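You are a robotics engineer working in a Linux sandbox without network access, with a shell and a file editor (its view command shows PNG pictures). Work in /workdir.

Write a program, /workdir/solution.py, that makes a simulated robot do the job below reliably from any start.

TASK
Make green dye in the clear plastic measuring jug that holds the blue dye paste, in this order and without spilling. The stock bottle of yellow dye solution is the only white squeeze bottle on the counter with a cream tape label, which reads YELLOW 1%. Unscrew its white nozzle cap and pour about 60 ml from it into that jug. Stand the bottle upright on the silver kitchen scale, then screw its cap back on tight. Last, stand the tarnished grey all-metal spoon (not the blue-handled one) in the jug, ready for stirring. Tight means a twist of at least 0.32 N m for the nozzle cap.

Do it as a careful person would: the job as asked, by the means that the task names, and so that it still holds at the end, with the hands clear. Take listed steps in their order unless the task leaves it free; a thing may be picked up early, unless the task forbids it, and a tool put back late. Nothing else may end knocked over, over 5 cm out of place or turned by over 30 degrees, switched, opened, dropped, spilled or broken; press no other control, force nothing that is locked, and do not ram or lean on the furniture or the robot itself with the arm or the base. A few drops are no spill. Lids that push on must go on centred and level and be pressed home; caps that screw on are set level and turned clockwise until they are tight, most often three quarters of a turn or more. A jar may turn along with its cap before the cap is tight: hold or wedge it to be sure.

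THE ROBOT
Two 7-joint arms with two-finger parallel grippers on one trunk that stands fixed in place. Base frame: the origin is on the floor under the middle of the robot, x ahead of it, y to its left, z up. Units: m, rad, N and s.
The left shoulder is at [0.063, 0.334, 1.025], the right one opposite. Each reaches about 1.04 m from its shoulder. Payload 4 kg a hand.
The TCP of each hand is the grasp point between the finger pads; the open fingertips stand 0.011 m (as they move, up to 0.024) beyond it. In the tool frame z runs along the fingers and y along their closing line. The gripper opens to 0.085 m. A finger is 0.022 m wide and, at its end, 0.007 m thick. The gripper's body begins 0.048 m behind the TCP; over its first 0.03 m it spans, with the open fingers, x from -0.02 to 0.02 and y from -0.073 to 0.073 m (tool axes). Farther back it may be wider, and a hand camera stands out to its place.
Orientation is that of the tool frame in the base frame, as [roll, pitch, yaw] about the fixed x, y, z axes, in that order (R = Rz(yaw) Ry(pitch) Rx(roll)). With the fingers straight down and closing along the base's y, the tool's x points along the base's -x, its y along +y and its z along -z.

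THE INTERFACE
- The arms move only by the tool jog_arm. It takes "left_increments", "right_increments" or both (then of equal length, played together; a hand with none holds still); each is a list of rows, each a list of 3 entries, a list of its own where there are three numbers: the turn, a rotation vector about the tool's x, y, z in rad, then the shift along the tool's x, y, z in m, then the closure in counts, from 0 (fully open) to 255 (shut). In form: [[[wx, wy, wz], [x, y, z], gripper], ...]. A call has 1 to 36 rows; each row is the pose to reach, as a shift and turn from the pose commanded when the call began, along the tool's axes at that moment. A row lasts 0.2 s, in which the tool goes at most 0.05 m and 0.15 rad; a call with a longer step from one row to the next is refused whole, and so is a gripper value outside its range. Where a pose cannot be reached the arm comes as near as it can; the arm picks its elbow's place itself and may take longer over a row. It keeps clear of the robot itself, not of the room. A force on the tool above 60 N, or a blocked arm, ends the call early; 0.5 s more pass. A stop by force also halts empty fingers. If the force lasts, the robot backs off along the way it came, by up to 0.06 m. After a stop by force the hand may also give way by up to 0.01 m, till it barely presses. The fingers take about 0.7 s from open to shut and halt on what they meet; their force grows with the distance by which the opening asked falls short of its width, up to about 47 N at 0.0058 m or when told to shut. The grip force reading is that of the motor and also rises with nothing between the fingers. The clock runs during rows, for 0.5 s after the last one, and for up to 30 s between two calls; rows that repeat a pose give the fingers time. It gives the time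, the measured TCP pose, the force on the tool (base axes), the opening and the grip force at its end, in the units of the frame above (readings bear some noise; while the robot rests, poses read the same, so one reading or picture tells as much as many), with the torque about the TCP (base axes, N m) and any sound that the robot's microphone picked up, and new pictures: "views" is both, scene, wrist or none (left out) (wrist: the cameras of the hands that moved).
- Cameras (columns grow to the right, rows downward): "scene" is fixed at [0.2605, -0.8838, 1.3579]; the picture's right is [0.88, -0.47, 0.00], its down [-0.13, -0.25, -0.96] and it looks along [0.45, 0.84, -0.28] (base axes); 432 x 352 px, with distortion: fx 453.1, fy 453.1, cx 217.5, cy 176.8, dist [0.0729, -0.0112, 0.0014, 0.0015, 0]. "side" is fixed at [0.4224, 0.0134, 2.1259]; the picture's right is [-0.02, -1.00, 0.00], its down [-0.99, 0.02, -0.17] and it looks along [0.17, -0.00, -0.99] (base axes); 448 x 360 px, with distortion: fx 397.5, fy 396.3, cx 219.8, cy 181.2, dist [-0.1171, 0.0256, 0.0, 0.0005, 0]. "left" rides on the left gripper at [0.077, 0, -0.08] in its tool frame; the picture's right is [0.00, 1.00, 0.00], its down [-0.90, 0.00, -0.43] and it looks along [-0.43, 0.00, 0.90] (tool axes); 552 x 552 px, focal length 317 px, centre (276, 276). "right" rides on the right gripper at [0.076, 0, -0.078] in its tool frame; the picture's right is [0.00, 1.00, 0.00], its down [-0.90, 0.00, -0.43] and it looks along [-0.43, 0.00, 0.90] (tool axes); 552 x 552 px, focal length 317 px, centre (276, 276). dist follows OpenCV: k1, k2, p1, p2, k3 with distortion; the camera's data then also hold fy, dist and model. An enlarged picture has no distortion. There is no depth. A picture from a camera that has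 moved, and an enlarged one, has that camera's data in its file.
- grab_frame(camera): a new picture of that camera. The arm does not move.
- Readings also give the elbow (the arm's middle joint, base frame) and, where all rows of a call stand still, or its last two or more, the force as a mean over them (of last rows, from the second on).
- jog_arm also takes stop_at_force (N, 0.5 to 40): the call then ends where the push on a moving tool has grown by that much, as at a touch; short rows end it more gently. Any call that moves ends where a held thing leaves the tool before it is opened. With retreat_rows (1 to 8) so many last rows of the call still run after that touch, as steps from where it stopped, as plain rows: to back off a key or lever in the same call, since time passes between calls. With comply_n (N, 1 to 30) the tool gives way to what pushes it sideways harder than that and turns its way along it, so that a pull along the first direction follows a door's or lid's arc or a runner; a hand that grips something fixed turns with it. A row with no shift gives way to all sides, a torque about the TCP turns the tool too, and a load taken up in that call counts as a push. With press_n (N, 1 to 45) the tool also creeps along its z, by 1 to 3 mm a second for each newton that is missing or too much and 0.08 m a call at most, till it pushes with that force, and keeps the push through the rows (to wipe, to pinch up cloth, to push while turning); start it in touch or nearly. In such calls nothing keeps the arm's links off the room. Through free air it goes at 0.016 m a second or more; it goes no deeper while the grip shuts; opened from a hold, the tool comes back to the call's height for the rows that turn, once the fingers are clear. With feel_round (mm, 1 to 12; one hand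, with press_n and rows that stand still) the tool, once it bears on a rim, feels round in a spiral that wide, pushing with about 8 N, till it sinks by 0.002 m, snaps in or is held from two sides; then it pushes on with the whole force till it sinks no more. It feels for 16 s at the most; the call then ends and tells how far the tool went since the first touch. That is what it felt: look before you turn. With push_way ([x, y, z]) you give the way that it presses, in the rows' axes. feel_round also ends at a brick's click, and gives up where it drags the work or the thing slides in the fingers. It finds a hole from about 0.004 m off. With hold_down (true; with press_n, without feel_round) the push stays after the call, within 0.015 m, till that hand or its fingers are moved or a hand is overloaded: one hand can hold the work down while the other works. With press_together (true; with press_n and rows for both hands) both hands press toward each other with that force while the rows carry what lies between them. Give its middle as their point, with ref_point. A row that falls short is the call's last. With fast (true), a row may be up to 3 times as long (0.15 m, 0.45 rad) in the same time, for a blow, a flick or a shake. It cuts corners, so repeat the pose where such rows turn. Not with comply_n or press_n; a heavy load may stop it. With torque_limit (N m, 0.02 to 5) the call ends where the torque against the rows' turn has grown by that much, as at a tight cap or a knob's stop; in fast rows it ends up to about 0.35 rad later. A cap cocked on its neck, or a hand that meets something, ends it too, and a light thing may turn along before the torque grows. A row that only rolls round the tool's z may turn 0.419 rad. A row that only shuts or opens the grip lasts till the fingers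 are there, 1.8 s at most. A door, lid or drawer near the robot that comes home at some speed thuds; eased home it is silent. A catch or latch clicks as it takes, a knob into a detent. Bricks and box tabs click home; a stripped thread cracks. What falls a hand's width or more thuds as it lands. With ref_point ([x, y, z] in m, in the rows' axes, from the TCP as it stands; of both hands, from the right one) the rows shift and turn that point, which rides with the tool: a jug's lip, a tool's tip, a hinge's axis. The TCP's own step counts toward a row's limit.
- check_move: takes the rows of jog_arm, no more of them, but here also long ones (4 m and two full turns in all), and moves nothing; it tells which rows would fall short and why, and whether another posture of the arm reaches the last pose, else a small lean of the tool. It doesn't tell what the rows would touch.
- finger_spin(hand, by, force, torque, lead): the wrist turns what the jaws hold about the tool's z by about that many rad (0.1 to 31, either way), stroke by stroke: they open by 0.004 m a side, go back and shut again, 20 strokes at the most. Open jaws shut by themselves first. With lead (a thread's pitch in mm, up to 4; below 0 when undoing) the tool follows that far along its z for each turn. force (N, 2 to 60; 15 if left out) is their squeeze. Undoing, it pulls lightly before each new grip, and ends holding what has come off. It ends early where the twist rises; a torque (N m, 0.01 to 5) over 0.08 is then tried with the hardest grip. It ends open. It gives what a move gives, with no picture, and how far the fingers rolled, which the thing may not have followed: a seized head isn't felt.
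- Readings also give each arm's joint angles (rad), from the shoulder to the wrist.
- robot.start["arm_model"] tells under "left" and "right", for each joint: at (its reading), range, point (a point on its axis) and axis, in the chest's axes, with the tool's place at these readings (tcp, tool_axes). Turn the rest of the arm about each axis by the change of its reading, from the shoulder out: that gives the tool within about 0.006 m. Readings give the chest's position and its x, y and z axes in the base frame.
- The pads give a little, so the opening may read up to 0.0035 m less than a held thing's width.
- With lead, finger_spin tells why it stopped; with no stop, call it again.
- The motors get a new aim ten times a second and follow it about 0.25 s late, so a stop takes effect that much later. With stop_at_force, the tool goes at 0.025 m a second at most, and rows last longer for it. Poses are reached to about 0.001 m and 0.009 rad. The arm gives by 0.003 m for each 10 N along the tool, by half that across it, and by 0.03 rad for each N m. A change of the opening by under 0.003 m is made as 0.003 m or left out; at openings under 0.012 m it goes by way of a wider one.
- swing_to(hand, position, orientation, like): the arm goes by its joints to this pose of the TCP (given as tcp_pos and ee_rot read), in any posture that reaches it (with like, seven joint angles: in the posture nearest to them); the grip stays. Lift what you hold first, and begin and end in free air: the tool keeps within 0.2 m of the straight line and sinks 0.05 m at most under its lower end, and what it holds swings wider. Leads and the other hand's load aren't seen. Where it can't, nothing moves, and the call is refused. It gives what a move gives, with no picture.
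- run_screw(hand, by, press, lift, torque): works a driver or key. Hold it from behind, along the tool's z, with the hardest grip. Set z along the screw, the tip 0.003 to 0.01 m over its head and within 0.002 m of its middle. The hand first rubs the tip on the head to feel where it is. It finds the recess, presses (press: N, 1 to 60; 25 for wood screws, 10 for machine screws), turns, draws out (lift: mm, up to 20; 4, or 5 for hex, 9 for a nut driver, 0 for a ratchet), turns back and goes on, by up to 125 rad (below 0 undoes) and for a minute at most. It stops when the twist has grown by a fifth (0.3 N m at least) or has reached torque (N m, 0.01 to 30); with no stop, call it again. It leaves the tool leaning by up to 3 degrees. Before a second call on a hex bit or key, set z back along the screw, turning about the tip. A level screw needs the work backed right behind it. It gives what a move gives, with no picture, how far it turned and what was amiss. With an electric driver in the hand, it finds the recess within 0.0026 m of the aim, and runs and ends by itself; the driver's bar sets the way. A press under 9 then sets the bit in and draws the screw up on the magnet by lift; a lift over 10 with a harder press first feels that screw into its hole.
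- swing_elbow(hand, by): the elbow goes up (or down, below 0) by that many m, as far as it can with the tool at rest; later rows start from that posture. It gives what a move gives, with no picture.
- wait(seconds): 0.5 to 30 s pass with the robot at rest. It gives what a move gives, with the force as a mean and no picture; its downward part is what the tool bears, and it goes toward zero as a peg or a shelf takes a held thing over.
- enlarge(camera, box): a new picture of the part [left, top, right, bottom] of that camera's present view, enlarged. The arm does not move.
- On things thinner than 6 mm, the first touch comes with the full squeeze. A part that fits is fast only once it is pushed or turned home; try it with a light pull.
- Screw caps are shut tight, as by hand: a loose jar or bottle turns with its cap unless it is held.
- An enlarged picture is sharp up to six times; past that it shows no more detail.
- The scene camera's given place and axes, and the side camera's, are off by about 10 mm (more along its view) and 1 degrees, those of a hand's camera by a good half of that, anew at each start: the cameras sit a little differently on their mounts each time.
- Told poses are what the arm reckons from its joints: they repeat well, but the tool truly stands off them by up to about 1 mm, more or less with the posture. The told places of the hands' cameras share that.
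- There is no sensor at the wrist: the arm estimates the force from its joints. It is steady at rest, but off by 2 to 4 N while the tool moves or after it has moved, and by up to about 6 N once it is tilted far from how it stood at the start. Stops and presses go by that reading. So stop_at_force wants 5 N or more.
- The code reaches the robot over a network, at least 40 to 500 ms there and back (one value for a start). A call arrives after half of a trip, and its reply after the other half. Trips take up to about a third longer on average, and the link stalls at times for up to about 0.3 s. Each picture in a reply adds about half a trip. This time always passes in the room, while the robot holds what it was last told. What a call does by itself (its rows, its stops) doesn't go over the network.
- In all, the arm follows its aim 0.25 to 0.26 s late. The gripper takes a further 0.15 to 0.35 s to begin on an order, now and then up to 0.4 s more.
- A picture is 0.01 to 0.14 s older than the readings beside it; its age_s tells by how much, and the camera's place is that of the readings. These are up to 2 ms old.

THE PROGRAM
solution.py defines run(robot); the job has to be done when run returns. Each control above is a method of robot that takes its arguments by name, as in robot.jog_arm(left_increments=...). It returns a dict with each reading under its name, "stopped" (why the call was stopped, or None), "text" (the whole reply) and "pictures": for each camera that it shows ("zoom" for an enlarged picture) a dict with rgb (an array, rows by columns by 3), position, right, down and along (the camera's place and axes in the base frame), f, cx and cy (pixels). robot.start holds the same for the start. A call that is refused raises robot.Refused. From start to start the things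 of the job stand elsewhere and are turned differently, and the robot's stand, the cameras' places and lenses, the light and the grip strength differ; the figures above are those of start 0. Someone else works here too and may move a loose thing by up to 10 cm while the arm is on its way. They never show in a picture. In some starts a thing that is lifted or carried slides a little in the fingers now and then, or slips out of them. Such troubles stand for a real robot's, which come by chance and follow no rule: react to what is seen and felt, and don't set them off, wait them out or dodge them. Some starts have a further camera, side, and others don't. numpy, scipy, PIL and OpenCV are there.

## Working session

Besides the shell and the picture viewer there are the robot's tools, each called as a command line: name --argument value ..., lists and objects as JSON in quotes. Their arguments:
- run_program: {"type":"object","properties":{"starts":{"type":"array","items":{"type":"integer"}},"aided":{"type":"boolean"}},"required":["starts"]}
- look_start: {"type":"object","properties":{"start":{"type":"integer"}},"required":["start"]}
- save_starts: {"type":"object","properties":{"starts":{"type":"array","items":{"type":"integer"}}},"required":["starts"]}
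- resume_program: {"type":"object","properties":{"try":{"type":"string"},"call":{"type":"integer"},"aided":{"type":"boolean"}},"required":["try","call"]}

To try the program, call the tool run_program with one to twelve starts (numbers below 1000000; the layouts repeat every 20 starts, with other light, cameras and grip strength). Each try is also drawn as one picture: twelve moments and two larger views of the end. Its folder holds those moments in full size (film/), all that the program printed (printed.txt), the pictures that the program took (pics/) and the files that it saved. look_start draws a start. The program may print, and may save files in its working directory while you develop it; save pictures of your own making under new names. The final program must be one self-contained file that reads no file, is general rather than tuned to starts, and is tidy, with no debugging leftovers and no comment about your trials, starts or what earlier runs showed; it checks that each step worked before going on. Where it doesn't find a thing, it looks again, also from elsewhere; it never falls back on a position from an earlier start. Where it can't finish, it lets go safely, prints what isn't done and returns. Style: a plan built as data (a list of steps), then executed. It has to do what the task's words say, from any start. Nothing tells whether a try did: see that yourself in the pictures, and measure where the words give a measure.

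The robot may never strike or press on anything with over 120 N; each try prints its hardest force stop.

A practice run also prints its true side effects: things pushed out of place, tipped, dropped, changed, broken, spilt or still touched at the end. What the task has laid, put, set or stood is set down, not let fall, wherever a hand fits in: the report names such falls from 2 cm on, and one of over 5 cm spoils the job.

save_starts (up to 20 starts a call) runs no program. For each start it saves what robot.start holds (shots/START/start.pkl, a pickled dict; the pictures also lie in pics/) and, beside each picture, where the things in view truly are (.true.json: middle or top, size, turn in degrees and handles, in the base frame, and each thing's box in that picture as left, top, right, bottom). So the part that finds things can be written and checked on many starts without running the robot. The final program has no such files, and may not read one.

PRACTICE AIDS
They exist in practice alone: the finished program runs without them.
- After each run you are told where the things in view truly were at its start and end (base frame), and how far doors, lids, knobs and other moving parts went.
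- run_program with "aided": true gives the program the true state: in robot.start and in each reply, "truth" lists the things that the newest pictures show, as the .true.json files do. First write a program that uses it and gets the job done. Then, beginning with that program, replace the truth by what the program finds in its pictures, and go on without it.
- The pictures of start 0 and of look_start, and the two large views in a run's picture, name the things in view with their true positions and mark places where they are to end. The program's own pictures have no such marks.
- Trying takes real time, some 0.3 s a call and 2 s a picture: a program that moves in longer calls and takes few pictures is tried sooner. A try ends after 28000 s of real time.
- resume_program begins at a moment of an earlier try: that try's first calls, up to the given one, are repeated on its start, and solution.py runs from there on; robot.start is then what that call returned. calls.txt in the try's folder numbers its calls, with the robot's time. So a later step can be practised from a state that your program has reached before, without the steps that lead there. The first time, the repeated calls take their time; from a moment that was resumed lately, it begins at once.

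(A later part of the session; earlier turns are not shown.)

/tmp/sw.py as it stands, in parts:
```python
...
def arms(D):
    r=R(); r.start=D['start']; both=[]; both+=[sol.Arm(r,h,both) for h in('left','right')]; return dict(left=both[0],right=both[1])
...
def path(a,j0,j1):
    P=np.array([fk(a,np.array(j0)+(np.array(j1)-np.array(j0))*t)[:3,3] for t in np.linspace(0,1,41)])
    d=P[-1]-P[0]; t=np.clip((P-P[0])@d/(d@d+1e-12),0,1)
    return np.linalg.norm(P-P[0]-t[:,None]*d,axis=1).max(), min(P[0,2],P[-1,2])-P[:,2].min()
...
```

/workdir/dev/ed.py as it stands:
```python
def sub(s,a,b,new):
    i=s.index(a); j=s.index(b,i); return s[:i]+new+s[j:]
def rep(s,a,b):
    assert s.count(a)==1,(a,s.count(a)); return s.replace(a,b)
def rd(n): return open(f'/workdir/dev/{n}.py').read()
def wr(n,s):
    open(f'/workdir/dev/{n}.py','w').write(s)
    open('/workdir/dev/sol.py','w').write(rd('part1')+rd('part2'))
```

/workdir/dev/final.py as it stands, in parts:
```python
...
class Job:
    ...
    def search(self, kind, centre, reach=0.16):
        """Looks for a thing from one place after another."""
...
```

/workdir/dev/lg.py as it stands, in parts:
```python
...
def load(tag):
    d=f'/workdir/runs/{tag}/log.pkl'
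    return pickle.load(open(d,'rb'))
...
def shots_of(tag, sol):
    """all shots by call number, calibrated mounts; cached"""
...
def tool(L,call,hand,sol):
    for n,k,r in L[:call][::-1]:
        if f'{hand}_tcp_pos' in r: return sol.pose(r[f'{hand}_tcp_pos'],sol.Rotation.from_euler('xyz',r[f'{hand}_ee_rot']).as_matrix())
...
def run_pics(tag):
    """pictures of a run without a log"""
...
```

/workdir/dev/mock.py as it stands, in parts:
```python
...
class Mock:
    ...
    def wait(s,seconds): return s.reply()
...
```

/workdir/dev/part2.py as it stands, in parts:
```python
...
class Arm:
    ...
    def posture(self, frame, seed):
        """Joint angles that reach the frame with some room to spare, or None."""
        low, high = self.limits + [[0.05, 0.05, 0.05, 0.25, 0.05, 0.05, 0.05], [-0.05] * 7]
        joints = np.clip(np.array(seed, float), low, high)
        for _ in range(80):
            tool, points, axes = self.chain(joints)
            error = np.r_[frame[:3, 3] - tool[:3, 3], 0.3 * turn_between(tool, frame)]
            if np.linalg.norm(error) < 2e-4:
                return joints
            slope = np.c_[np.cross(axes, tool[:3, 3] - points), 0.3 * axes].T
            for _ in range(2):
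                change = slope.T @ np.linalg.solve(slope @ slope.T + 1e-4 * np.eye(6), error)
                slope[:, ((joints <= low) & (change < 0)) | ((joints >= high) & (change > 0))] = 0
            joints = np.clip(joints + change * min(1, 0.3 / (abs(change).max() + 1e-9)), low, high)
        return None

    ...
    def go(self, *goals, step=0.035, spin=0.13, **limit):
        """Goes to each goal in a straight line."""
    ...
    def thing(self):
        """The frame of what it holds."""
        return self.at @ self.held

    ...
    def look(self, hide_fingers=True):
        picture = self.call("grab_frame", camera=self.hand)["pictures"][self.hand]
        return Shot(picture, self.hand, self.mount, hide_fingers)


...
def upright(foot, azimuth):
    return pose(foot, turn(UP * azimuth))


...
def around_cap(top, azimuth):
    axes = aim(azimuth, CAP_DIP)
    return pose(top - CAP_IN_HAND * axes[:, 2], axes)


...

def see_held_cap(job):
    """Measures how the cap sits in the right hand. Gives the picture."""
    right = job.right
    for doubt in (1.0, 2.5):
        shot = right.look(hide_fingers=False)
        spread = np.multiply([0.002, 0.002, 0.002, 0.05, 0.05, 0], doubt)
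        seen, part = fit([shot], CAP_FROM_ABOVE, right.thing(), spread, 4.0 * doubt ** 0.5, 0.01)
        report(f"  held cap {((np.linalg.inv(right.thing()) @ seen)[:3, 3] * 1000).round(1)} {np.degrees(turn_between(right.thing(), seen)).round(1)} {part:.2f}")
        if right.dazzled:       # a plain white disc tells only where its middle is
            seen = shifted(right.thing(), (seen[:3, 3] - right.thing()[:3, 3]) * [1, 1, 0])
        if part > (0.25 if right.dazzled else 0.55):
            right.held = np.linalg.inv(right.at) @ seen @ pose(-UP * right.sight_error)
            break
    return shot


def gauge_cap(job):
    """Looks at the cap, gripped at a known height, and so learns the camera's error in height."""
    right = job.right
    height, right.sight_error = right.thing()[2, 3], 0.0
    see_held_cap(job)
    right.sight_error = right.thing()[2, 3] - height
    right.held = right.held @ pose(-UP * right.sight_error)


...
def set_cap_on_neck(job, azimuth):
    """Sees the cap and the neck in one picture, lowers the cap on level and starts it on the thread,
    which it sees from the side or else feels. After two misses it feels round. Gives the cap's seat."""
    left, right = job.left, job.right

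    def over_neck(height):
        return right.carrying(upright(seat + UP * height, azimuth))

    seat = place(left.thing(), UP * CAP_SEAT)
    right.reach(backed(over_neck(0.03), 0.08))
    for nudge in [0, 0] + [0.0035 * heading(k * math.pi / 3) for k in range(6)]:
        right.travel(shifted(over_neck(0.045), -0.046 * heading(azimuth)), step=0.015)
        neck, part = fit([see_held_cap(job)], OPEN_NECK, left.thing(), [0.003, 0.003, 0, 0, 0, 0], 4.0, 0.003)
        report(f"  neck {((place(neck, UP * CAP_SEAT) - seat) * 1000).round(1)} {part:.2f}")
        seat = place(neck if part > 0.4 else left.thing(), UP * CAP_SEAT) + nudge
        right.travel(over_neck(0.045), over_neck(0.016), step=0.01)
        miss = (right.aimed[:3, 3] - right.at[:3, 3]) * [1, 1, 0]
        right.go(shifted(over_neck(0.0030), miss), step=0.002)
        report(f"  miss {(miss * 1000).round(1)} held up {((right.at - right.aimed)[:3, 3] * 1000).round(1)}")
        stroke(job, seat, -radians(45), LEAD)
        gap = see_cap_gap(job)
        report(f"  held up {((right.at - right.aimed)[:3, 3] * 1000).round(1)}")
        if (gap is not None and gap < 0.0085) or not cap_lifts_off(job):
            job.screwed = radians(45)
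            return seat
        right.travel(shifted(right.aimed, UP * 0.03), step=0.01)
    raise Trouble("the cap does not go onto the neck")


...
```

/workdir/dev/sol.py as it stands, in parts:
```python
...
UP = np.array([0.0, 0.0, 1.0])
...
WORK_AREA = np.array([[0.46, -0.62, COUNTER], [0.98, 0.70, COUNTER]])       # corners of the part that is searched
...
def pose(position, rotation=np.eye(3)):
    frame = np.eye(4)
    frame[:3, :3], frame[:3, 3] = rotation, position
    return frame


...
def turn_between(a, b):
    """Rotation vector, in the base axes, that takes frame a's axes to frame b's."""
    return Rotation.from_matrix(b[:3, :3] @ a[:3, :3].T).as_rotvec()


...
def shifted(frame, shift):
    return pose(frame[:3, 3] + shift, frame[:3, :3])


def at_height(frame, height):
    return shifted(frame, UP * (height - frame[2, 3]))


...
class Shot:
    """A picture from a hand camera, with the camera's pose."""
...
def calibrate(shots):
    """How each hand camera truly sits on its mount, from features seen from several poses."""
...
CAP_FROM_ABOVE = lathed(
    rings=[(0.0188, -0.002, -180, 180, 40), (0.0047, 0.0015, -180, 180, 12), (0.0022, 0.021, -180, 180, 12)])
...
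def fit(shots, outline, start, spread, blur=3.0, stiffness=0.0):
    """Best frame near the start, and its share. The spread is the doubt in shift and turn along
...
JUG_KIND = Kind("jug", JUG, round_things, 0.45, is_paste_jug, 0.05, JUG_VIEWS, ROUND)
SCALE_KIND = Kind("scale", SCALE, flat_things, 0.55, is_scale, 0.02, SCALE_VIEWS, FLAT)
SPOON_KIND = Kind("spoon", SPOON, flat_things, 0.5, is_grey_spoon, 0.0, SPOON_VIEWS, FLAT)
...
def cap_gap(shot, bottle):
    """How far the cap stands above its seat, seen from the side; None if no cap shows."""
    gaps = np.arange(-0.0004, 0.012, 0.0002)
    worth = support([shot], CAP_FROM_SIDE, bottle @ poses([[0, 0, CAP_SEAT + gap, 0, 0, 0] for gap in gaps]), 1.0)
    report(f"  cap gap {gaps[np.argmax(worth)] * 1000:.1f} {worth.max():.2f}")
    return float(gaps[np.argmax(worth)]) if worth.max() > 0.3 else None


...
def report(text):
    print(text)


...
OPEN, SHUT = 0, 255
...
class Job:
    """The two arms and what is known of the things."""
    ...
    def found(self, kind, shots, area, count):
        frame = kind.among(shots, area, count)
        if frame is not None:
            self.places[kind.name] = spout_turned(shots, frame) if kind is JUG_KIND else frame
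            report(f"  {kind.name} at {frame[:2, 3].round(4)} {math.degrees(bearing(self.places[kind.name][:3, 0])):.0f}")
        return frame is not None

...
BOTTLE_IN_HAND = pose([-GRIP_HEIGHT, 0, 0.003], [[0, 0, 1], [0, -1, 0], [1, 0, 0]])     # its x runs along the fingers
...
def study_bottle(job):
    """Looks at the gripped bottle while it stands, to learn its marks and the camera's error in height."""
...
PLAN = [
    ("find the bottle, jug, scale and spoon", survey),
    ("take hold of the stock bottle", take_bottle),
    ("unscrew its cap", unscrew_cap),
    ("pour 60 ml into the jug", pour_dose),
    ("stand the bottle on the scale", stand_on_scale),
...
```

View /tmp/m1.png

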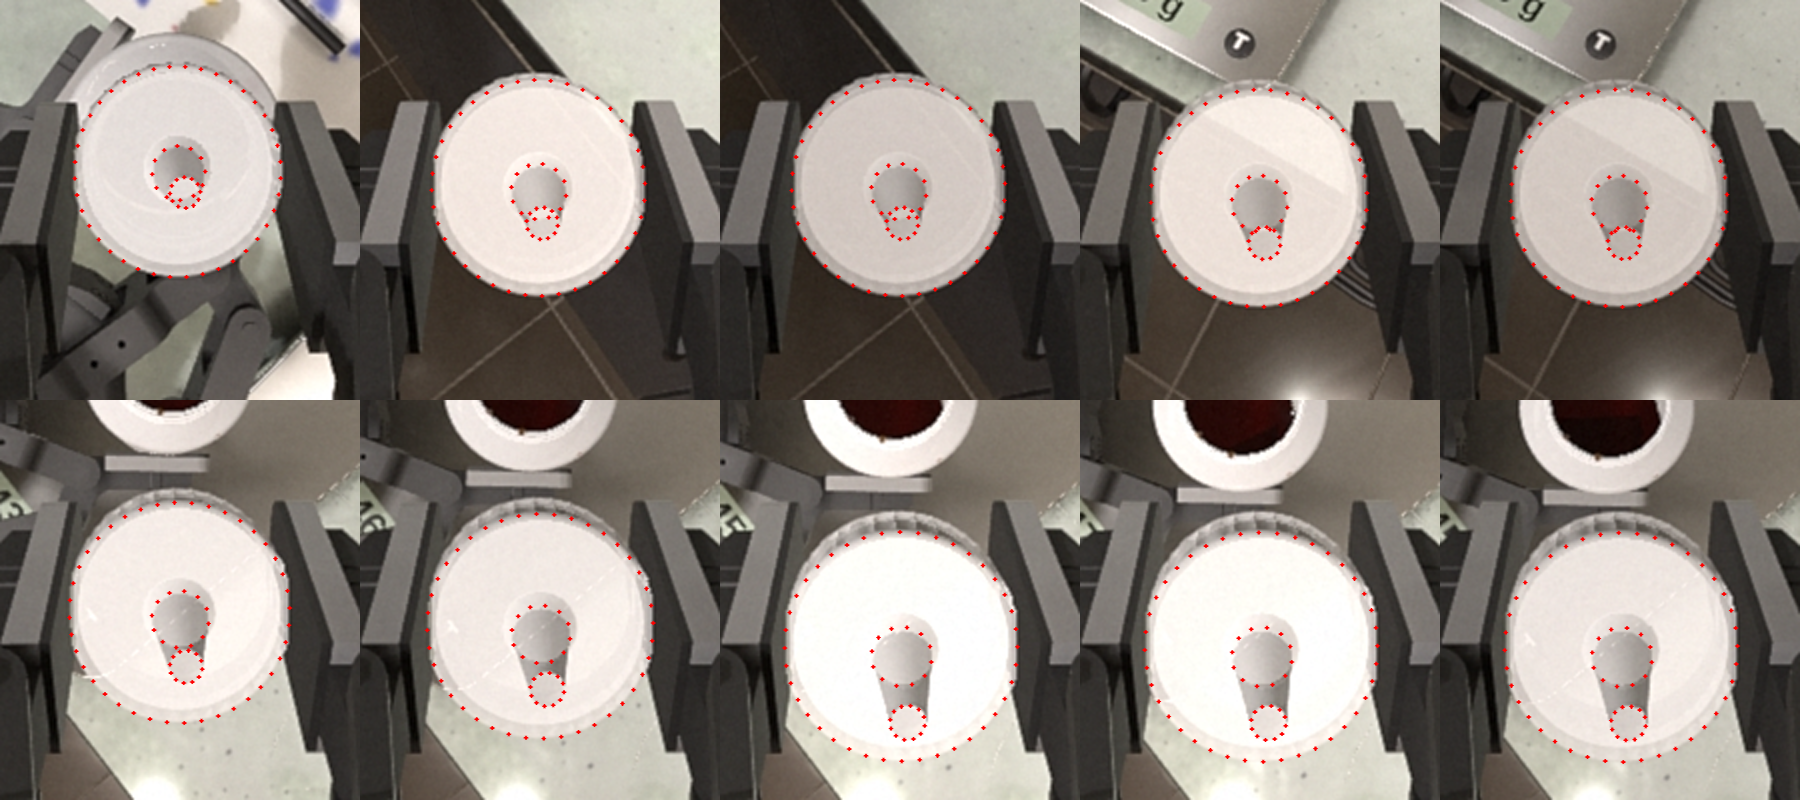

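```bash
cd /workdir/dev; cat > /tmp/e41.py <<'EOF'
from ed import *
s=rd('part2')
s=sub(s,'def see_held_cap(job):','def gauge_cap(job):','''def see_held_cap(job):
    """Measures how the cap sits in the right hand, also where it has slid along the fingers. Gives the picture."""
    right = job.right
    for doubt in (1.0, 2.5):
        shot = right.look(hide_fingers=False)
        spread = np.multiply([0.002, 0.002, 0.002, 0.05, 0.05, 0], doubt)
        fits = [fit([shot], CAP_FROM_ABOVE, shifted(right.thing(), right.at[:3, 2] * along), spread, 4.0, 0.01)
                for along in (0, 0.005, -0.005, -0.010, -0.015)]
        seen, part = max(fits, key=lambda pair: pair[1])
        report(f"  held cap {((np.linalg.inv(right.thing()) @ seen)[:3, 3] * 1000).round(1)} {np.degrees(turn_between(right.thing(), seen)).round(1)} {[round(p, 2) for _, p in fits]}")
        if right.dazzled:       # a plain white disc does not tell how it leans
            seen = pose(seen[:3, 3], right.thing()[:3, :3])
        if part > (0.25 if right.dazzled else 0.55):
            right.held = np.linalg.inv(right.at) @ seen @ pose(-UP * right.sight_error)
            break
    return shot


''')
s=rep(s,'''        report(f"  miss {(miss''','''        for _ in range(2):
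            if right.at[2, 3] - right.aimed[2, 3] < 0.0008:     # the cap does not bear on the neck yet
                right.go(shifted(right.aimed, -UP * 0.002), step=0.001)
        report(f"  miss {(miss''')
s=rep(s,"(gap is not None and gap < 0.0085)","(gap is not None and 0.003 < gap < 0.0085)")
wr('part2',s)
s=rd('part1')
s=rep(s,"if worth.max() > 0.3 else None","if worth.max() > 0.4 else None")
wr('part1',s)
EOF
cp part1.py part1_v38.py; cp part2.py part2_v38.py; PYTHONPATH=. python /tmp/e41.py; python build.py
cat > /tmp/t62.py <<'EOF'
import sys; sys.path.insert(0,'/workdir/dev')
import sol,lg,numpy as np,cv2,glob,os,time
from sol import *
nominal=np.linalg.inv(around_cap(np.zeros(3),0))@upright(np.zeros(3),0)
def multi(s,at,doubt=1):
    th=at@nominal
    spread=np.multiply([0.002,0.002,0.002,0.05,0.05,0],doubt)
    fits=[fit([s],CAP_FROM_ABOVE,shifted(th,at[:3,2]*a),spread,4.0,0.01) for a in (0,.005,-.005,-.01,-.015)]
    f=lambda seen:(lambda ch:f'{(ch[:3,3]*1000).round(1)} {np.degrees(turn_between(np.eye(4),ch)).round(1)[:2]}')(np.linalg.inv(th)@seen)
    best=max(fits,key=lambda p:p[1])
    return f'{f(fits[0][0])} -> {f(best[0])} {[round(p,2) for _,p in fits]}'
def one(a):
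    tag,raw=a; out=[]
    D=lg.load(tag); L=D['log']
    grabs=[i+1 for i,(n,k,r) in enumerate(L) if n=='grab_frame']
    calls=sorted({int(l.split()[0]) for l in D['lines'] if 'held cap' in l})
    if raw:
        P=lg.run_pics(tag)
        mounts,n=calibrate([Shot(p,name.split('_')[1],np.eye(4)) for name,p in P[:10]])
        pics={c:p for (name,p),c in zip(P,grabs)}
    else:
        L,mounts,G=lg.shots_of(tag,sol); pics={c:p for c,(h,p) in G.items()}
    for c in calls[:9]:
        if c not in pics: continue
        at=lg.tool(L,c,'right',sol); t=time.process_time()
        out.append(f'{tag} {raw} {c} {multi(Shot(pics[c],"right",mounts["right"],False),at)} {time.process_time()-t:.1f}s')
    return '\n'.join(out)
if __name__=='__main__':
    from multiprocessing import Pool
    sol.report=lambda t:None
    jobs=[('038_start61',True)]+[(os.path.basename(d),False) for d in sorted(glob.glob('/workdir/runs/038_*')+glob.glob('/workdir/runs/023_*')+glob.glob('/workdir/runs/037_start700*')+['/workdir/runs/037_start75'])]
    with Pool(8) as p:
        for o in p.imap(one,jobs): print(o)
EOF
OMP_NUM_THREADS=1 python /tmp/t62.py
```

```text
unused local is_scale shots
1478 lines
038_start61 True 71 [ 1.2  0.4 -1.5] [0.6 1.3] -> [ 1.2  0.4 -1.5] [0.6 1.3] [0.91, 0.91, 0.91, 0.91, 0.2] 0.2s
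038_start61 True 112 [-5.1  0.3  4.9] [-0.1 -4.6] -> [-4.8  0.4  5.8] [-0.1 -4.8] [0.86, 0.86, 0.88, 0.88, 0.89] 0.2s
038_start61 True 120 [-7.4 -0.6  6.9] [-0.2 -5.5] -> [-7.2 -0.6  7.3] [-0.1 -5.6] [0.86, 0.41, 0.89, 0.89, 0.88] 0.3s
038_start61 True 128 [-6.4 -0.1  6.7] [2.7 4.4] -> [-9.5  0.1 10.3] [-0.3 -6.9] [0.45, 0.2, 0.81, 0.81, 0.83] 0.2s
038_start61 True 136 [-7.3  0.2  6. ] [-1.7  1.6] -> [-9.4  0.2 10.2] [-0.2 -6.8] [0.42, 0.16, 0.81, 0.8, 0.8] 0.3s
038_start61 True 144 [-6.4  0.1  7.4] [1.4 4.7] -> [-9.6  0.2 10.3] [-0.1 -6.8] [0.64, 0.16, 0.58, 0.84, 0.83] 0.3s
038_start61 True 152 [-6.6 -0.   7.2] [1.9 4.5] -> [-9.7  0.2 10.3] [-0. -7.] [0.64, 0.19, 0.66, 0.83, 0.84] 0.3s
038_start61 True 160 [-6.8  0.2  7.3] [0.1 4.3] -> [-9.9  0.3 10.2] [-0.1 -6.8] [0.58, 0.22, 0.56, 0.83, 0.83] 0.2s
023_start44 False 65 [-0.2  0.4  0.6] [-0.6  1.6] -> [-0.2  0.4  0.6] [-0.6  1.6] [0.94, 0.94, 0.94, 0.94, 0.27] 0.2s
023_start44 False 110 [0.3 0.3 1. ] [-0.8  1.3] -> [0.2 0.3 0.8] [-0.8  1.3] [0.95, 0.97, 0.97, 0.97, 0.22] 0.2s
023_start45 False 65 [ 0.  -0.5 -0.3] [0.4 1.5] -> [ 0.  -0.5 -0.3] [0.4 1.5] [0.92, 0.92, 0.92, 0.92, 0.34] 0.3s
023_start48 False 63 [1.3 0.6 1.3] [0.2 1.3] -> [1.3 0.6 1.3] [0.2 1.3] [0.88, 0.88, 0.88, 0.88, 0.2] 0.2s
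023_start48 False 108 [1.5 0.3 1.7] [0.3 1. ] -> [1.5 0.3 1.7] [0.3 1. ] [0.94, 0.94, 0.94, 0.94, 0.2] 0.2s
023_start49 False 63 [-0.6  0.2 -0.9] [0.2 1.5] -> [-0.6  0.2 -0.9] [0.2 1.5] [0.89, 0.89, 0.89, 0.89, 0.16] 0.2s
023_start49 False 108 [-0.3  0.4 -0.4] [0.1 1.2] -> [-0.2  0.4 -0. ] [0.1 1.2] [0.94, 0.94, 0.94, 0.95, 0.16] 0.2s
023_start50 False 63 [ 0.4 -1.1  3.6] [-0.4  1.3] -> [ 0.3 -1.1  3.4] [-0.4  1.3] [0.92, 0.94, 0.92, 0.92, 0.23] 0.2s
023_start50 False 108 [-0.8 -1.1  5. ] [ 0.  -0.8] -> [-0.7 -1.1  5.2] [ 0.  -0.9] [0.86, 0.84, 0.86, 0.88, 0.86] 0.2s
023_start52 False 63 [-1.4  0.8 -2.8] [0.2 1.4] -> [-1.4  0.8 -2.8] [0.2 1.4] [0.92, 0.92, 0.92, 0.92, 0.3] 0.2s
023_start52 False 114 [-2.1  0.4 -2.1] [-0.3  1.4] -> [-2.1  0.4 -2.1] [-0.3  1.4] [0.95, 0.95, 0.95, 0.95, 0.34] 0.2s
023_start53 False 63 [ 1.4 -0.4  0.6] [0.4 1. ] -> [ 1.4 -0.4  0.6] [0.4 1. ] [0.94, 0.94, 0.92, 0.94, 0.25] 0.2s
023_start53 False 116 [1.9 0.5 1.4] [0.2 0.6] -> [1.9 0.5 1.4] [0.2 0.6] [0.95, 0.95, 0.95, 0.95, 0.2] 0.2s
023_start54 False 63 [ 1.3  0.1 -2.7] [-0.4  2.3] -> [ 1.4  0.1 -1.5] [-0.2  2.2] [0.84, 0.83, 0.83, 0.86, 0.2] 0.2s
023_start54 False 116 [ 1.9  0.8 -1.5] [0.3 0.8] -> [ 1.9  0.8 -1.5] [0.3 0.8] [0.89, 0.89, 0.88, 0.89, 0.27] 0.2s
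023_start55 False 65 [ 1.4  0.7 -0.6] [0.1 1.5] -> [ 1.4  0.7 -0.6] [0.1 1.5] [0.94, 0.94, 0.94, 0.94, 0.22] 0.2s
023_start55 False 110 [2.4 0.6 0.3] [-0.6  1.1] -> [2.4 0.6 0.1] [-0.6  1.1] [0.95, 0.97, 0.97, 0.97, 0.17] 0.2s
023_start57 False 65 [-0.5 -0.9  0.9] [0.8 1.3] -> [-0.5 -0.9  0.9] [0.8 1.3] [0.91, 0.91, 0.91, 0.91, 0.27] 0.2s
023_start57 False 110 [-0.6 -0.9  1.5] [0.6 1. ] -> [-0.6 -0.9  1.5] [0.6 1. ] [0.91, 0.91, 0.91, 0.91, 0.78] 0.3s
023_start58 False 65 [ 0.3  0.3 -0. ] [-0.5  1.5] -> [ 0.3  0.3 -0. ] [-0.5  1.5] [0.95, 0.95, 0.92, 0.95, 0.41] 0.2s
023_start58 False 110 [1.1 0.7 0.4] [0.4 1.2] -> [1.1 0.7 0.1] [0.4 1.3] [0.95, 0.97, 0.95, 0.95, 0.17] 0.2s
023_start60 False 63 [ 0.5 -0.1  2.8] [-0.4  1.2] -> [ 0.6 -0.1  3. ] [-0.4  1.2] [0.94, 0.94, 0.95, 0.92, 0.2] 0.2s
023_start60 False 108 [1.6 0.1 2.8] [0.4 0.6] -> [1.6 0.1 2.8] [0.4 0.6] [0.95, 0.95, 0.95, 0.95, 0.23] 0.2s
037_start700002 False 56 [ 0.2  0.2 -1. ] [0.2 1.6] -> [ 0.2  0.2 -1. ] [0.2 1.6] [0.92, 0.91, 0.92, 0.92, 0.27] 0.2s
037_start700002 False 113 [ 0.5  0.4 -0.2] [0.2 0.9] -> [ 0.5  0.4 -0.2] [0.2 0.9] [0.92, 0.92, 0.92, 0.92, 0.22] 0.2s
037_start700032 False 56 [ 1.2  0.9 -3.1] [0.1 1.4] -> [ 1.2  0.9 -3.1] [0.1 1.4] [0.91, 0.91, 0.91, 0.91, 0.38] 0.2s
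037_start700032 False 97 [ 0.4  1.  -1.5] [0.3 1.1] -> [ 0.4  1.  -1.5] [0.3 1.1] [0.94, 0.94, 0.94, 0.94, 0.2] 0.3s
037_start700058 False 56 [-1.3 -0.1  0.7] [-0.4  1.7] -> [-1.2 -0.1  0.9] [-0.4  1.7] [0.91, 0.91, 0.92, 0.92, 0.91] 0.3s
037_start700058 False 97 [-1.7 -0.2  2.8] [ 0.6 -2.2] -> [-1.7 -0.2  2.8] [ 0.6 -2.2] [0.94, 0.94, 0.94, 0.94, 0.94] 0.3s
037_start75 False 56 [ 2.1 -0.8  2.8] [ 0.1 -0.3] -> [ 2.2 -0.8  3.6] [-0.1 -1.3] [0.3, 0.28, 0.31, 0.17, 0.3] 0.2s
037_start75 False 57 [ 2.1 -0.9  3.1] [-0.1 -0.4] -> [ 2.1 -0.9  3.1] [-0.1 -0.4] [0.31, 0.28, 0.2, 0.19, 0.27] 0.2s
037_start75 False 98 [ 0.3 -0.9  6.9] [0.4 1.4] -> [ 0.3 -0.9  6.9] [0.4 1.4] [0.34, 0.16, 0.34, 0.34, 0.19] 0.2s
037_start75 False 99 [ 0.3 -0.9  7.1] [0.7 1.7] -> [ 0.3 -0.9  7.5] [0.4 1. ] [0.34, 0.16, 0.38, 0.38, 0.16] 0.2s
038_start61 False 71 [1.5 0.4 0.5] [0.6 1.1] -> [1.5 0.4 0.5] [0.6 1.1] [0.52, 0.52, 0.45, 0.17, 0.2] 0.3s
038_start61 False 112 [-2.5  0.4  5.4] [0.2 2. ] -> [-2.5  0.5  8.1] [0.3 3.9] [0.39, 0.31, 0.39, 0.39, 0.42] 0.2s
038_start61 False 120 [-4.5 -0.5  6.7] [-0.8  1.2] -> [-4.5 -0.4 10.3] [1.5 1. ] [0.38, 0.33, 0.39, 0.39, 0.44] 0.2s
038_start61 False 128 [-6.6  0.3  5.8] [ 1.1 -1.4] -> [-6.3  0.1 10.8] [-0.6  2.2] [0.33, 0.09, 0.38, 0.39, 0.39] 0.2s
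038_start61 False 136 [-6.3  0.5  5.8] [ 1.2 -1.4] -> [-6.2  0.4 10.1] [-1.1  0.8] [0.33, 0.12, 0.38, 0.36, 0.36] 0.2s
038_start61 False 144 [-6.7  0.5  4.8] [ 1.4 -1.8] -> [-6.4  0.3 11.4] [-0.9  2.9] [0.33, 0.12, 0.39, 0.39, 0.41] 0.2s
038_start61 False 152 [-6.8  0.4  5.7] [ 1.4 -0.8] -> [-6.5  0.3 11. ] [-1.   2.6] [0.33, 0.09, 0.39, 0.39, 0.41] 0.2s
038_start61 False 160 [-7.   0.6  5.4] [ 1.3 -0.9] -> [-6.7  0.4 10.8] [-1.   2.7] [0.33, 0.11, 0.39, 0.41, 0.41] 0.2s
038_start62 False 56 [-1.2  1.4  0.9] [1.4 1.8] -> [-1.4  1.4  0.2] [1.3 2. ] [0.44, 0.45, 0.44, 0.41, 0.22] 0.2s
038_start62 False 97 [-1.1  0.8  2.2] [0.3 2.2] -> [-1.1  0.8  3.2] [-0.9  0.3] [0.41, 0.42, 0.42, 0.45, 0.19] 0.2s
038_start648316 False 56 [ 4.3 -0.7  5.3] [0.2 0.4] -> [ 4.3 -0.7  5.3] [0.2 0.4] [0.47, 0.44, 0.47, 0.19, 0.2] 0.2s
038_start648316 False 97 [ 5.3 -0.4  5.9] [0.6 0.9] -> [ 5.3 -0.4  5.9] [0.6 0.9] [0.5, 0.48, 0.5, 0.17, 0.16] 0.2s
038_start69 False 56 [-1.3  0.6 -1.5] [ 0.3 -0.2] -> [-1.3  0.6 -1.5] [ 0.3 -0.2] [0.34, 0.34, 0.34, 0.23, 0.16] 0.2s
038_start69 False 97 [-2.8  0.6  0.7] [0.9 2.5] -> [-2.8  0.6  0.7] [0.9 2.5] [0.44, 0.42, 0.44, 0.44, 0.33] 0.2s
038_start72 False 56 [ 0.9 -0.2  2.2] [ 0.7 -0.6] -> [ 0.9 -0.2  2.2] [ 0.7 -0.6] [0.41, 0.41, 0.41, 0.41, 0.22] 0.2s
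038_start72 False 97 [ 0.1 -0.2  2.8] [-0.4  0.8] -> [ 0.1 -0.2  2.8] [-0.4  0.8] [0.39, 0.39, 0.39, 0.39, 0.2] 0.2s
038_start73 False 56 [-2.1  0.1 -0.5] [-1.6 -0.1] -> [-2.1  0.1 -1. ] [-1.4  0.9] [0.42, 0.44, 0.31, 0.42, 0.08] 0.2s
038_start73 False 97 [-1.8 -0.4 -0.4] [1.8 1.6] -> [-1.8 -0.4 -0.7] [2.3 2.7] [0.41, 0.42, 0.42, 0.42, 0.2] 0.2s
038_start74 False 56 [-2.7  0.7 -0. ] [-0.1  0.2] -> [-2.7  0.7 -0. ] [-0.1  0.2] [0.41, 0.41, 0.41, 0.41, 0.2] 0.2s
038_start74 False 97 [-2.6  0.8  0.2] [0.6 1.4] -> [-2.6  0.9  0.8] [-0.4  0.4] [0.34, 0.36, 0.38, 0.25, 0.23] 0.2s
038_start75 False 56 [ 1.2 -0.2  1.7] [ 0.1 -0.9] -> [ 1.4 -0.2  2.3] [-0.2 -1.3] [0.3, 0.3, 0.31, 0.19, 0.19] 0.2s
038_start75 False 97 [ 2.2 -0.6  2.5] [-0.4  1.1] -> [ 2.2 -0.6  2.5] [-0.4  1.1] [0.39, 0.36, 0.39, 0.12, 0.19] 0.2s
```

```bash
cd /workdir/dev; cat > res61.py <<'EOF'
"""practice harness: resume before recapping, with a cap that has slid in the fingers"""
import sys; sys.path.insert(0,'/workdir/dev')
import numpy as np, sol, wrap, lg
from sol import *
TAG='038_start61'
def main(p):
    first=dict(lg.load(TAG)['start']); now=dict(p.start)
    p.start={**first,**{k:v for k,v in now.items() if v is not None}}
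    if 'left_tcp_pos' not in now: p.start.update({k:v for k,v in p.wait(seconds=0.5).items()})
    job=sol.Job(p)
    shots=[Shot(q,n.split('_')[1],np.eye(4)) for n,q in lg.run_pics(TAG)[:10]]
    mounts,_=calibrate(shots)
    for h,a in job.arms.items(): a.mount=mounts[h]; a.grip=SHUT
    for kind in (JUG_KIND,SCALE_KIND,SPOON_KIND): job.found(kind,shots,WORK_AREA,6)
    left,right=job.left,job.right
    left.load,left.held='bottle',BOTTLE_IN_HAND
    right.load,right.held,right.sight_error='cap',np.linalg.inv(around_cap(np.zeros(3),0)),-0.0015
    job.places['bottle']=at_height(left.thing(),0.918); job.uncapped_at=pose([.77,-.11,.9]); job.screwed=0.0; job.poured=62
    study_bottle(job)
    sol.Job=lambda r:job
    del sol.PLAN[:5]
    sol.run(p)
def run(robot):
    wrap.PEEK=False
    wrap.run(robot,main)
EOF
printf "import sys; sys.path.insert(0,'/workdir/dev')\nimport res61\ndef run(robot): res61.run(robot)\n" > /workdir/solution.py
```

```text
(no output)
```

resume_program --try "038_start61" --call 127 --aided true

```text
start 61: the program ran to its end; ended at 414 s after 75 calls; force stops 0; side effects: none; picture: runs/039_start61/film.png
truly, at the start (base frame, m): dye stock bottle middle [0.77, -0.11, 0.981], turned -79.0 degrees; plastic measuring jug middle [0.665, 0.039, 0.956], turned -149.0 degrees; kitchen scale pan top [0.748, -0.3, 0.918], turned -90.0 degrees; tarnished spoon middle [0.66, 0.428, 0.904], turned -90.0 degrees; mixing jug top [0.65, 0.03, 0.904], turned -149.0 degrees
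truly, at the end (base frame, m): dye stock bottle middle [0.739, -0.298, 0.999], turned -137.0 degrees; plastic measuring jug middle [0.665, 0.039, 0.956], turned -149.0 degrees; kitchen scale pan top [0.748, -0.3, 0.918], turned -90.0 degrees; tarnished spoon middle [0.655, 0.009, 0.979], turned 104.0 degrees; mixing jug top [0.65, 0.03, 0.904], turned -149.0 degrees; nozzle cap middle [0.739, -0.298, 1.086], turned -128.0 degrees; kitchen scale tare button middle [0.644, -0.355, 0.919], slid to -0.0 (shut 0.0, open 0.002); ringed tablespoon measure middle [0.698, 0.094, 0.905], turned 166.0 degrees; blue-handled spoon middle [0.662, 0.255, 0.906], turned 73.0 degrees; kitchen scale middle [0.73, -0.3, 0.909], turned -90.0 degrees; teaspoon measure middle [0.732, 0.115, 0.902], turned 97.0 degrees; spoon ring middle [0.753, 0.092, 0.912], turned to -0.0 degrees (shut -40.0, open 40.0); eighth-teaspoon measure middle [0.803, 0.11, 0.903], turned to -0.0 degrees (shut -70.0, open 70.0); half-teaspoon measure middle [0.811, 0.037, 0.902], turned 40.0 degrees
truly, parts that move: kitchen scale tare button slides from 0 (shut) to 2 (open) mm: -0 at the start, -0 to -0 on the way, -0 at the end; dial turns from 0 (shut) to 355 (open) degrees: 0 at the start, 0 to 0 on the way, 0 at the end; spoon ring turns from -40 (shut) to 40 (open) degrees: -0 at the start, -0 to -0 on the way, -0 at the end; eighth-teaspoon measure turns from -70 (shut) to 70 (open) degrees: -0 at the start, -0 to -0 on the way, -0 at the end
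  0     0  jug at [0.6481 0.0305] -150
  0     0  scale at [ 0.7462 -0.2975] 0
  0     0  spoon at [0.6569 0.4275] -90
  1     0  standing bottle [0.56, 0.8, 0.8, 0.8, 0.8, 0.8, 0.8, 0.79, 0.44]
  1     0  sight error -1.3
  1     0  held bottle [ 0.5 -1.7  0.2] [ 0.5 -0.4  0. ]
== screw its cap on tight
  4   278  held cap [-9.2  0.2 10.7] [ 5.2 -4.4  0. ] [0.2, 0.17, 0.61, 0.83, 0.83]
  4   278  neck [0.8 0.  0. ] 0.95
  6   283  miss [ 0.5  0.3 -0. ] held up [-0.2 -0.1  4.8]
  8   285  cap gap 7.6 0.53
  8   285  held up [ 0.2 -0.4  5. ]
  9   287  turned 95 twist -0.07 slack -0.04
 14   298  turned 191 twist -0.05 slack -0.12
 19   309  turned 288 twist -0.08 slack -0.06
 24   319  turned 384 twist 0.04 slack -0.21
 29   333  turned 481 twist -0.14 slack -0.08
 34   346  right stopped: stopped in row 20 (right hand): the torque grew by the amount asked; the commanded pose is now the measured one
 34   346  turned 537 twist 0.00 slack -0.21
 35   347  right stopped: stopped in row 4 (right hand): the torque grew by the amount asked; the commanded pose is now the measured one
 36   347  cap gap -0.4 0.55
== let go of the bottle
 42   360  bottle near [ 0.736  -0.2976] 0.71
== pick up the grey spoon
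 46   371  spoon near [0.6598 0.4292] 0.89
 48   374  spoon near [0.6599 0.4299] 0.84
== stand the spoon in the jug
 55   386  jug near [0.6474 0.0299] 0.68
 58   397  jug near [0.6477 0.03  ] 0.72
 60   397  held spoon [ 1.3  1.5 -0.7] [ 2.5 -0.4 -0. ] 0.70 0.70 width 0.0133
 63   400  held spoon [ 1.3  1.7 -1.2] [-4.   0.4 -0. ] 0.62 0.60 width 0.0133
 66   402  held spoon [ 0.3  1.3 -0.6] [-0.2 -0.6  0.1] 0.49 0.49 width 0.0133
 71   408  spoon stands [0.64  0.064 0.903] [-0.15  0.61 -0.78] 0.65
== take the hands clear
== done, with about 62 ml poured
```

```bash
cd /workdir/dev; python build.py; python mock.py final | tail -2 | cut -c1-160; cp final.py final_v39.py; cp final.py /workdir/solution.py; grep -n "report\|open(\|pickle\|import " /workdir/solution.py; diff final_v37.py final.py; python - <<'EOF'
import random,os,re
used={int(re.search(r'start(\d+)',d).group(1)) for d in os.listdir('/workdir/runs') if 'start' in d}
if os.path.isdir('/workdir/shots'): used|={int(d) for d in os.listdir('/workdir/shots') if d.isdigit()}
r=random.SystemRandom(); out=[]
lay=list(range(20)); r.shuffle(lay); lay+=r.sample(range(20),4)
for l in lay:
    n=r.randrange(200,49999)*20+l
    assert n not in used; out.append(n)
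print(out[:12]); print(out[12:])
EOF
```

```text
unused local is_scale shots
1478 lines
fail screw 12 85 | stopped: test / not done: screw its ca {'left': [0.48, 0.1, 1.18], 'right': [0.48, -0.39, 1.2]} {'left': 0, 'right': 0}
fail stand the spoon 4 141 | stopped: the cap does  / not done: screw its ca {'left': [0.42, 0.35, 1.25], 'right': [0.48, -0.25, 1.18]} {'left': 0, 'right': 0}
7:import math
8:from math import radians
10:import cv2
11:import numpy as np
12:from scipy.spatial.transform import Rotation
559c559
<     return float(gaps[np.argmax(worth)]) if worth.max() > 0.3 else None
---
>     return float(gaps[np.argmax(worth)]) if worth.max() > 0.4 else None
1015c1015
<     """Measures how the cap sits in the right hand. Gives the picture."""
---
>     """Measures how the cap sits in the right hand, also where it has slid along the fingers. Gives the picture."""
1020,1021c1020,1025
<         seen, part = fit([shot], CAP_FROM_ABOVE, right.thing(), spread, 4.0 * doubt ** 0.5, 0.01)
<         if part > 0.55 and not right.dazzled:
---
>         fits = [fit([shot], CAP_FROM_ABOVE, shifted(right.thing(), right.at[:3, 2] * along), spread, 4.0, 0.01)
>                 for along in (0, 0.005, -0.005, -0.010, -0.015)]
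>         seen, part = max(fits, key=lambda pair: pair[1])
>         if right.dazzled:       # a plain white disc does not tell how it leans
>             seen = pose(seen[:3, 3], right.thing()[:3, :3])
>         if part > (0.25 if right.dazzled else 0.55):
1234c1238
<         seat = place(neck if part > 0.4 and not right.dazzled else left.thing(), UP * CAP_SEAT) + nudge
---
>         seat = place(neck if part > 0.4 else left.thing(), UP * CAP_SEAT) + nudge
1237a1242,1244
>         for _ in range(2):
>             if right.at[2, 3] - right.aimed[2, 3] < 0.0008:     # the cap does not bear on the neck yet
>                 right.go(shifted(right.aimed, -UP * 0.002), step=0.001)
1240c1247
<         if (gap is not None and gap < 0.0085) or not cap_lifts_off(job):
---
>         if (gap is not None and 0.003 < gap < 0.0085) or not cap_lifts_off(job):
[19510, 558456, 648983, 284475, 538391, 338000, 962469, 278638, 366072, 563205, 340648, 931417]
[845441, 802664, 573582, 983227, 534506, 574479, 180753, 209594, 203256, 163405, 313009, 941357]
```

```bash
cd /workdir/dev; grep -n "cap_gap" mock.py
```

```text
46:S.cap_gap=lambda *a:GAP[0]
```

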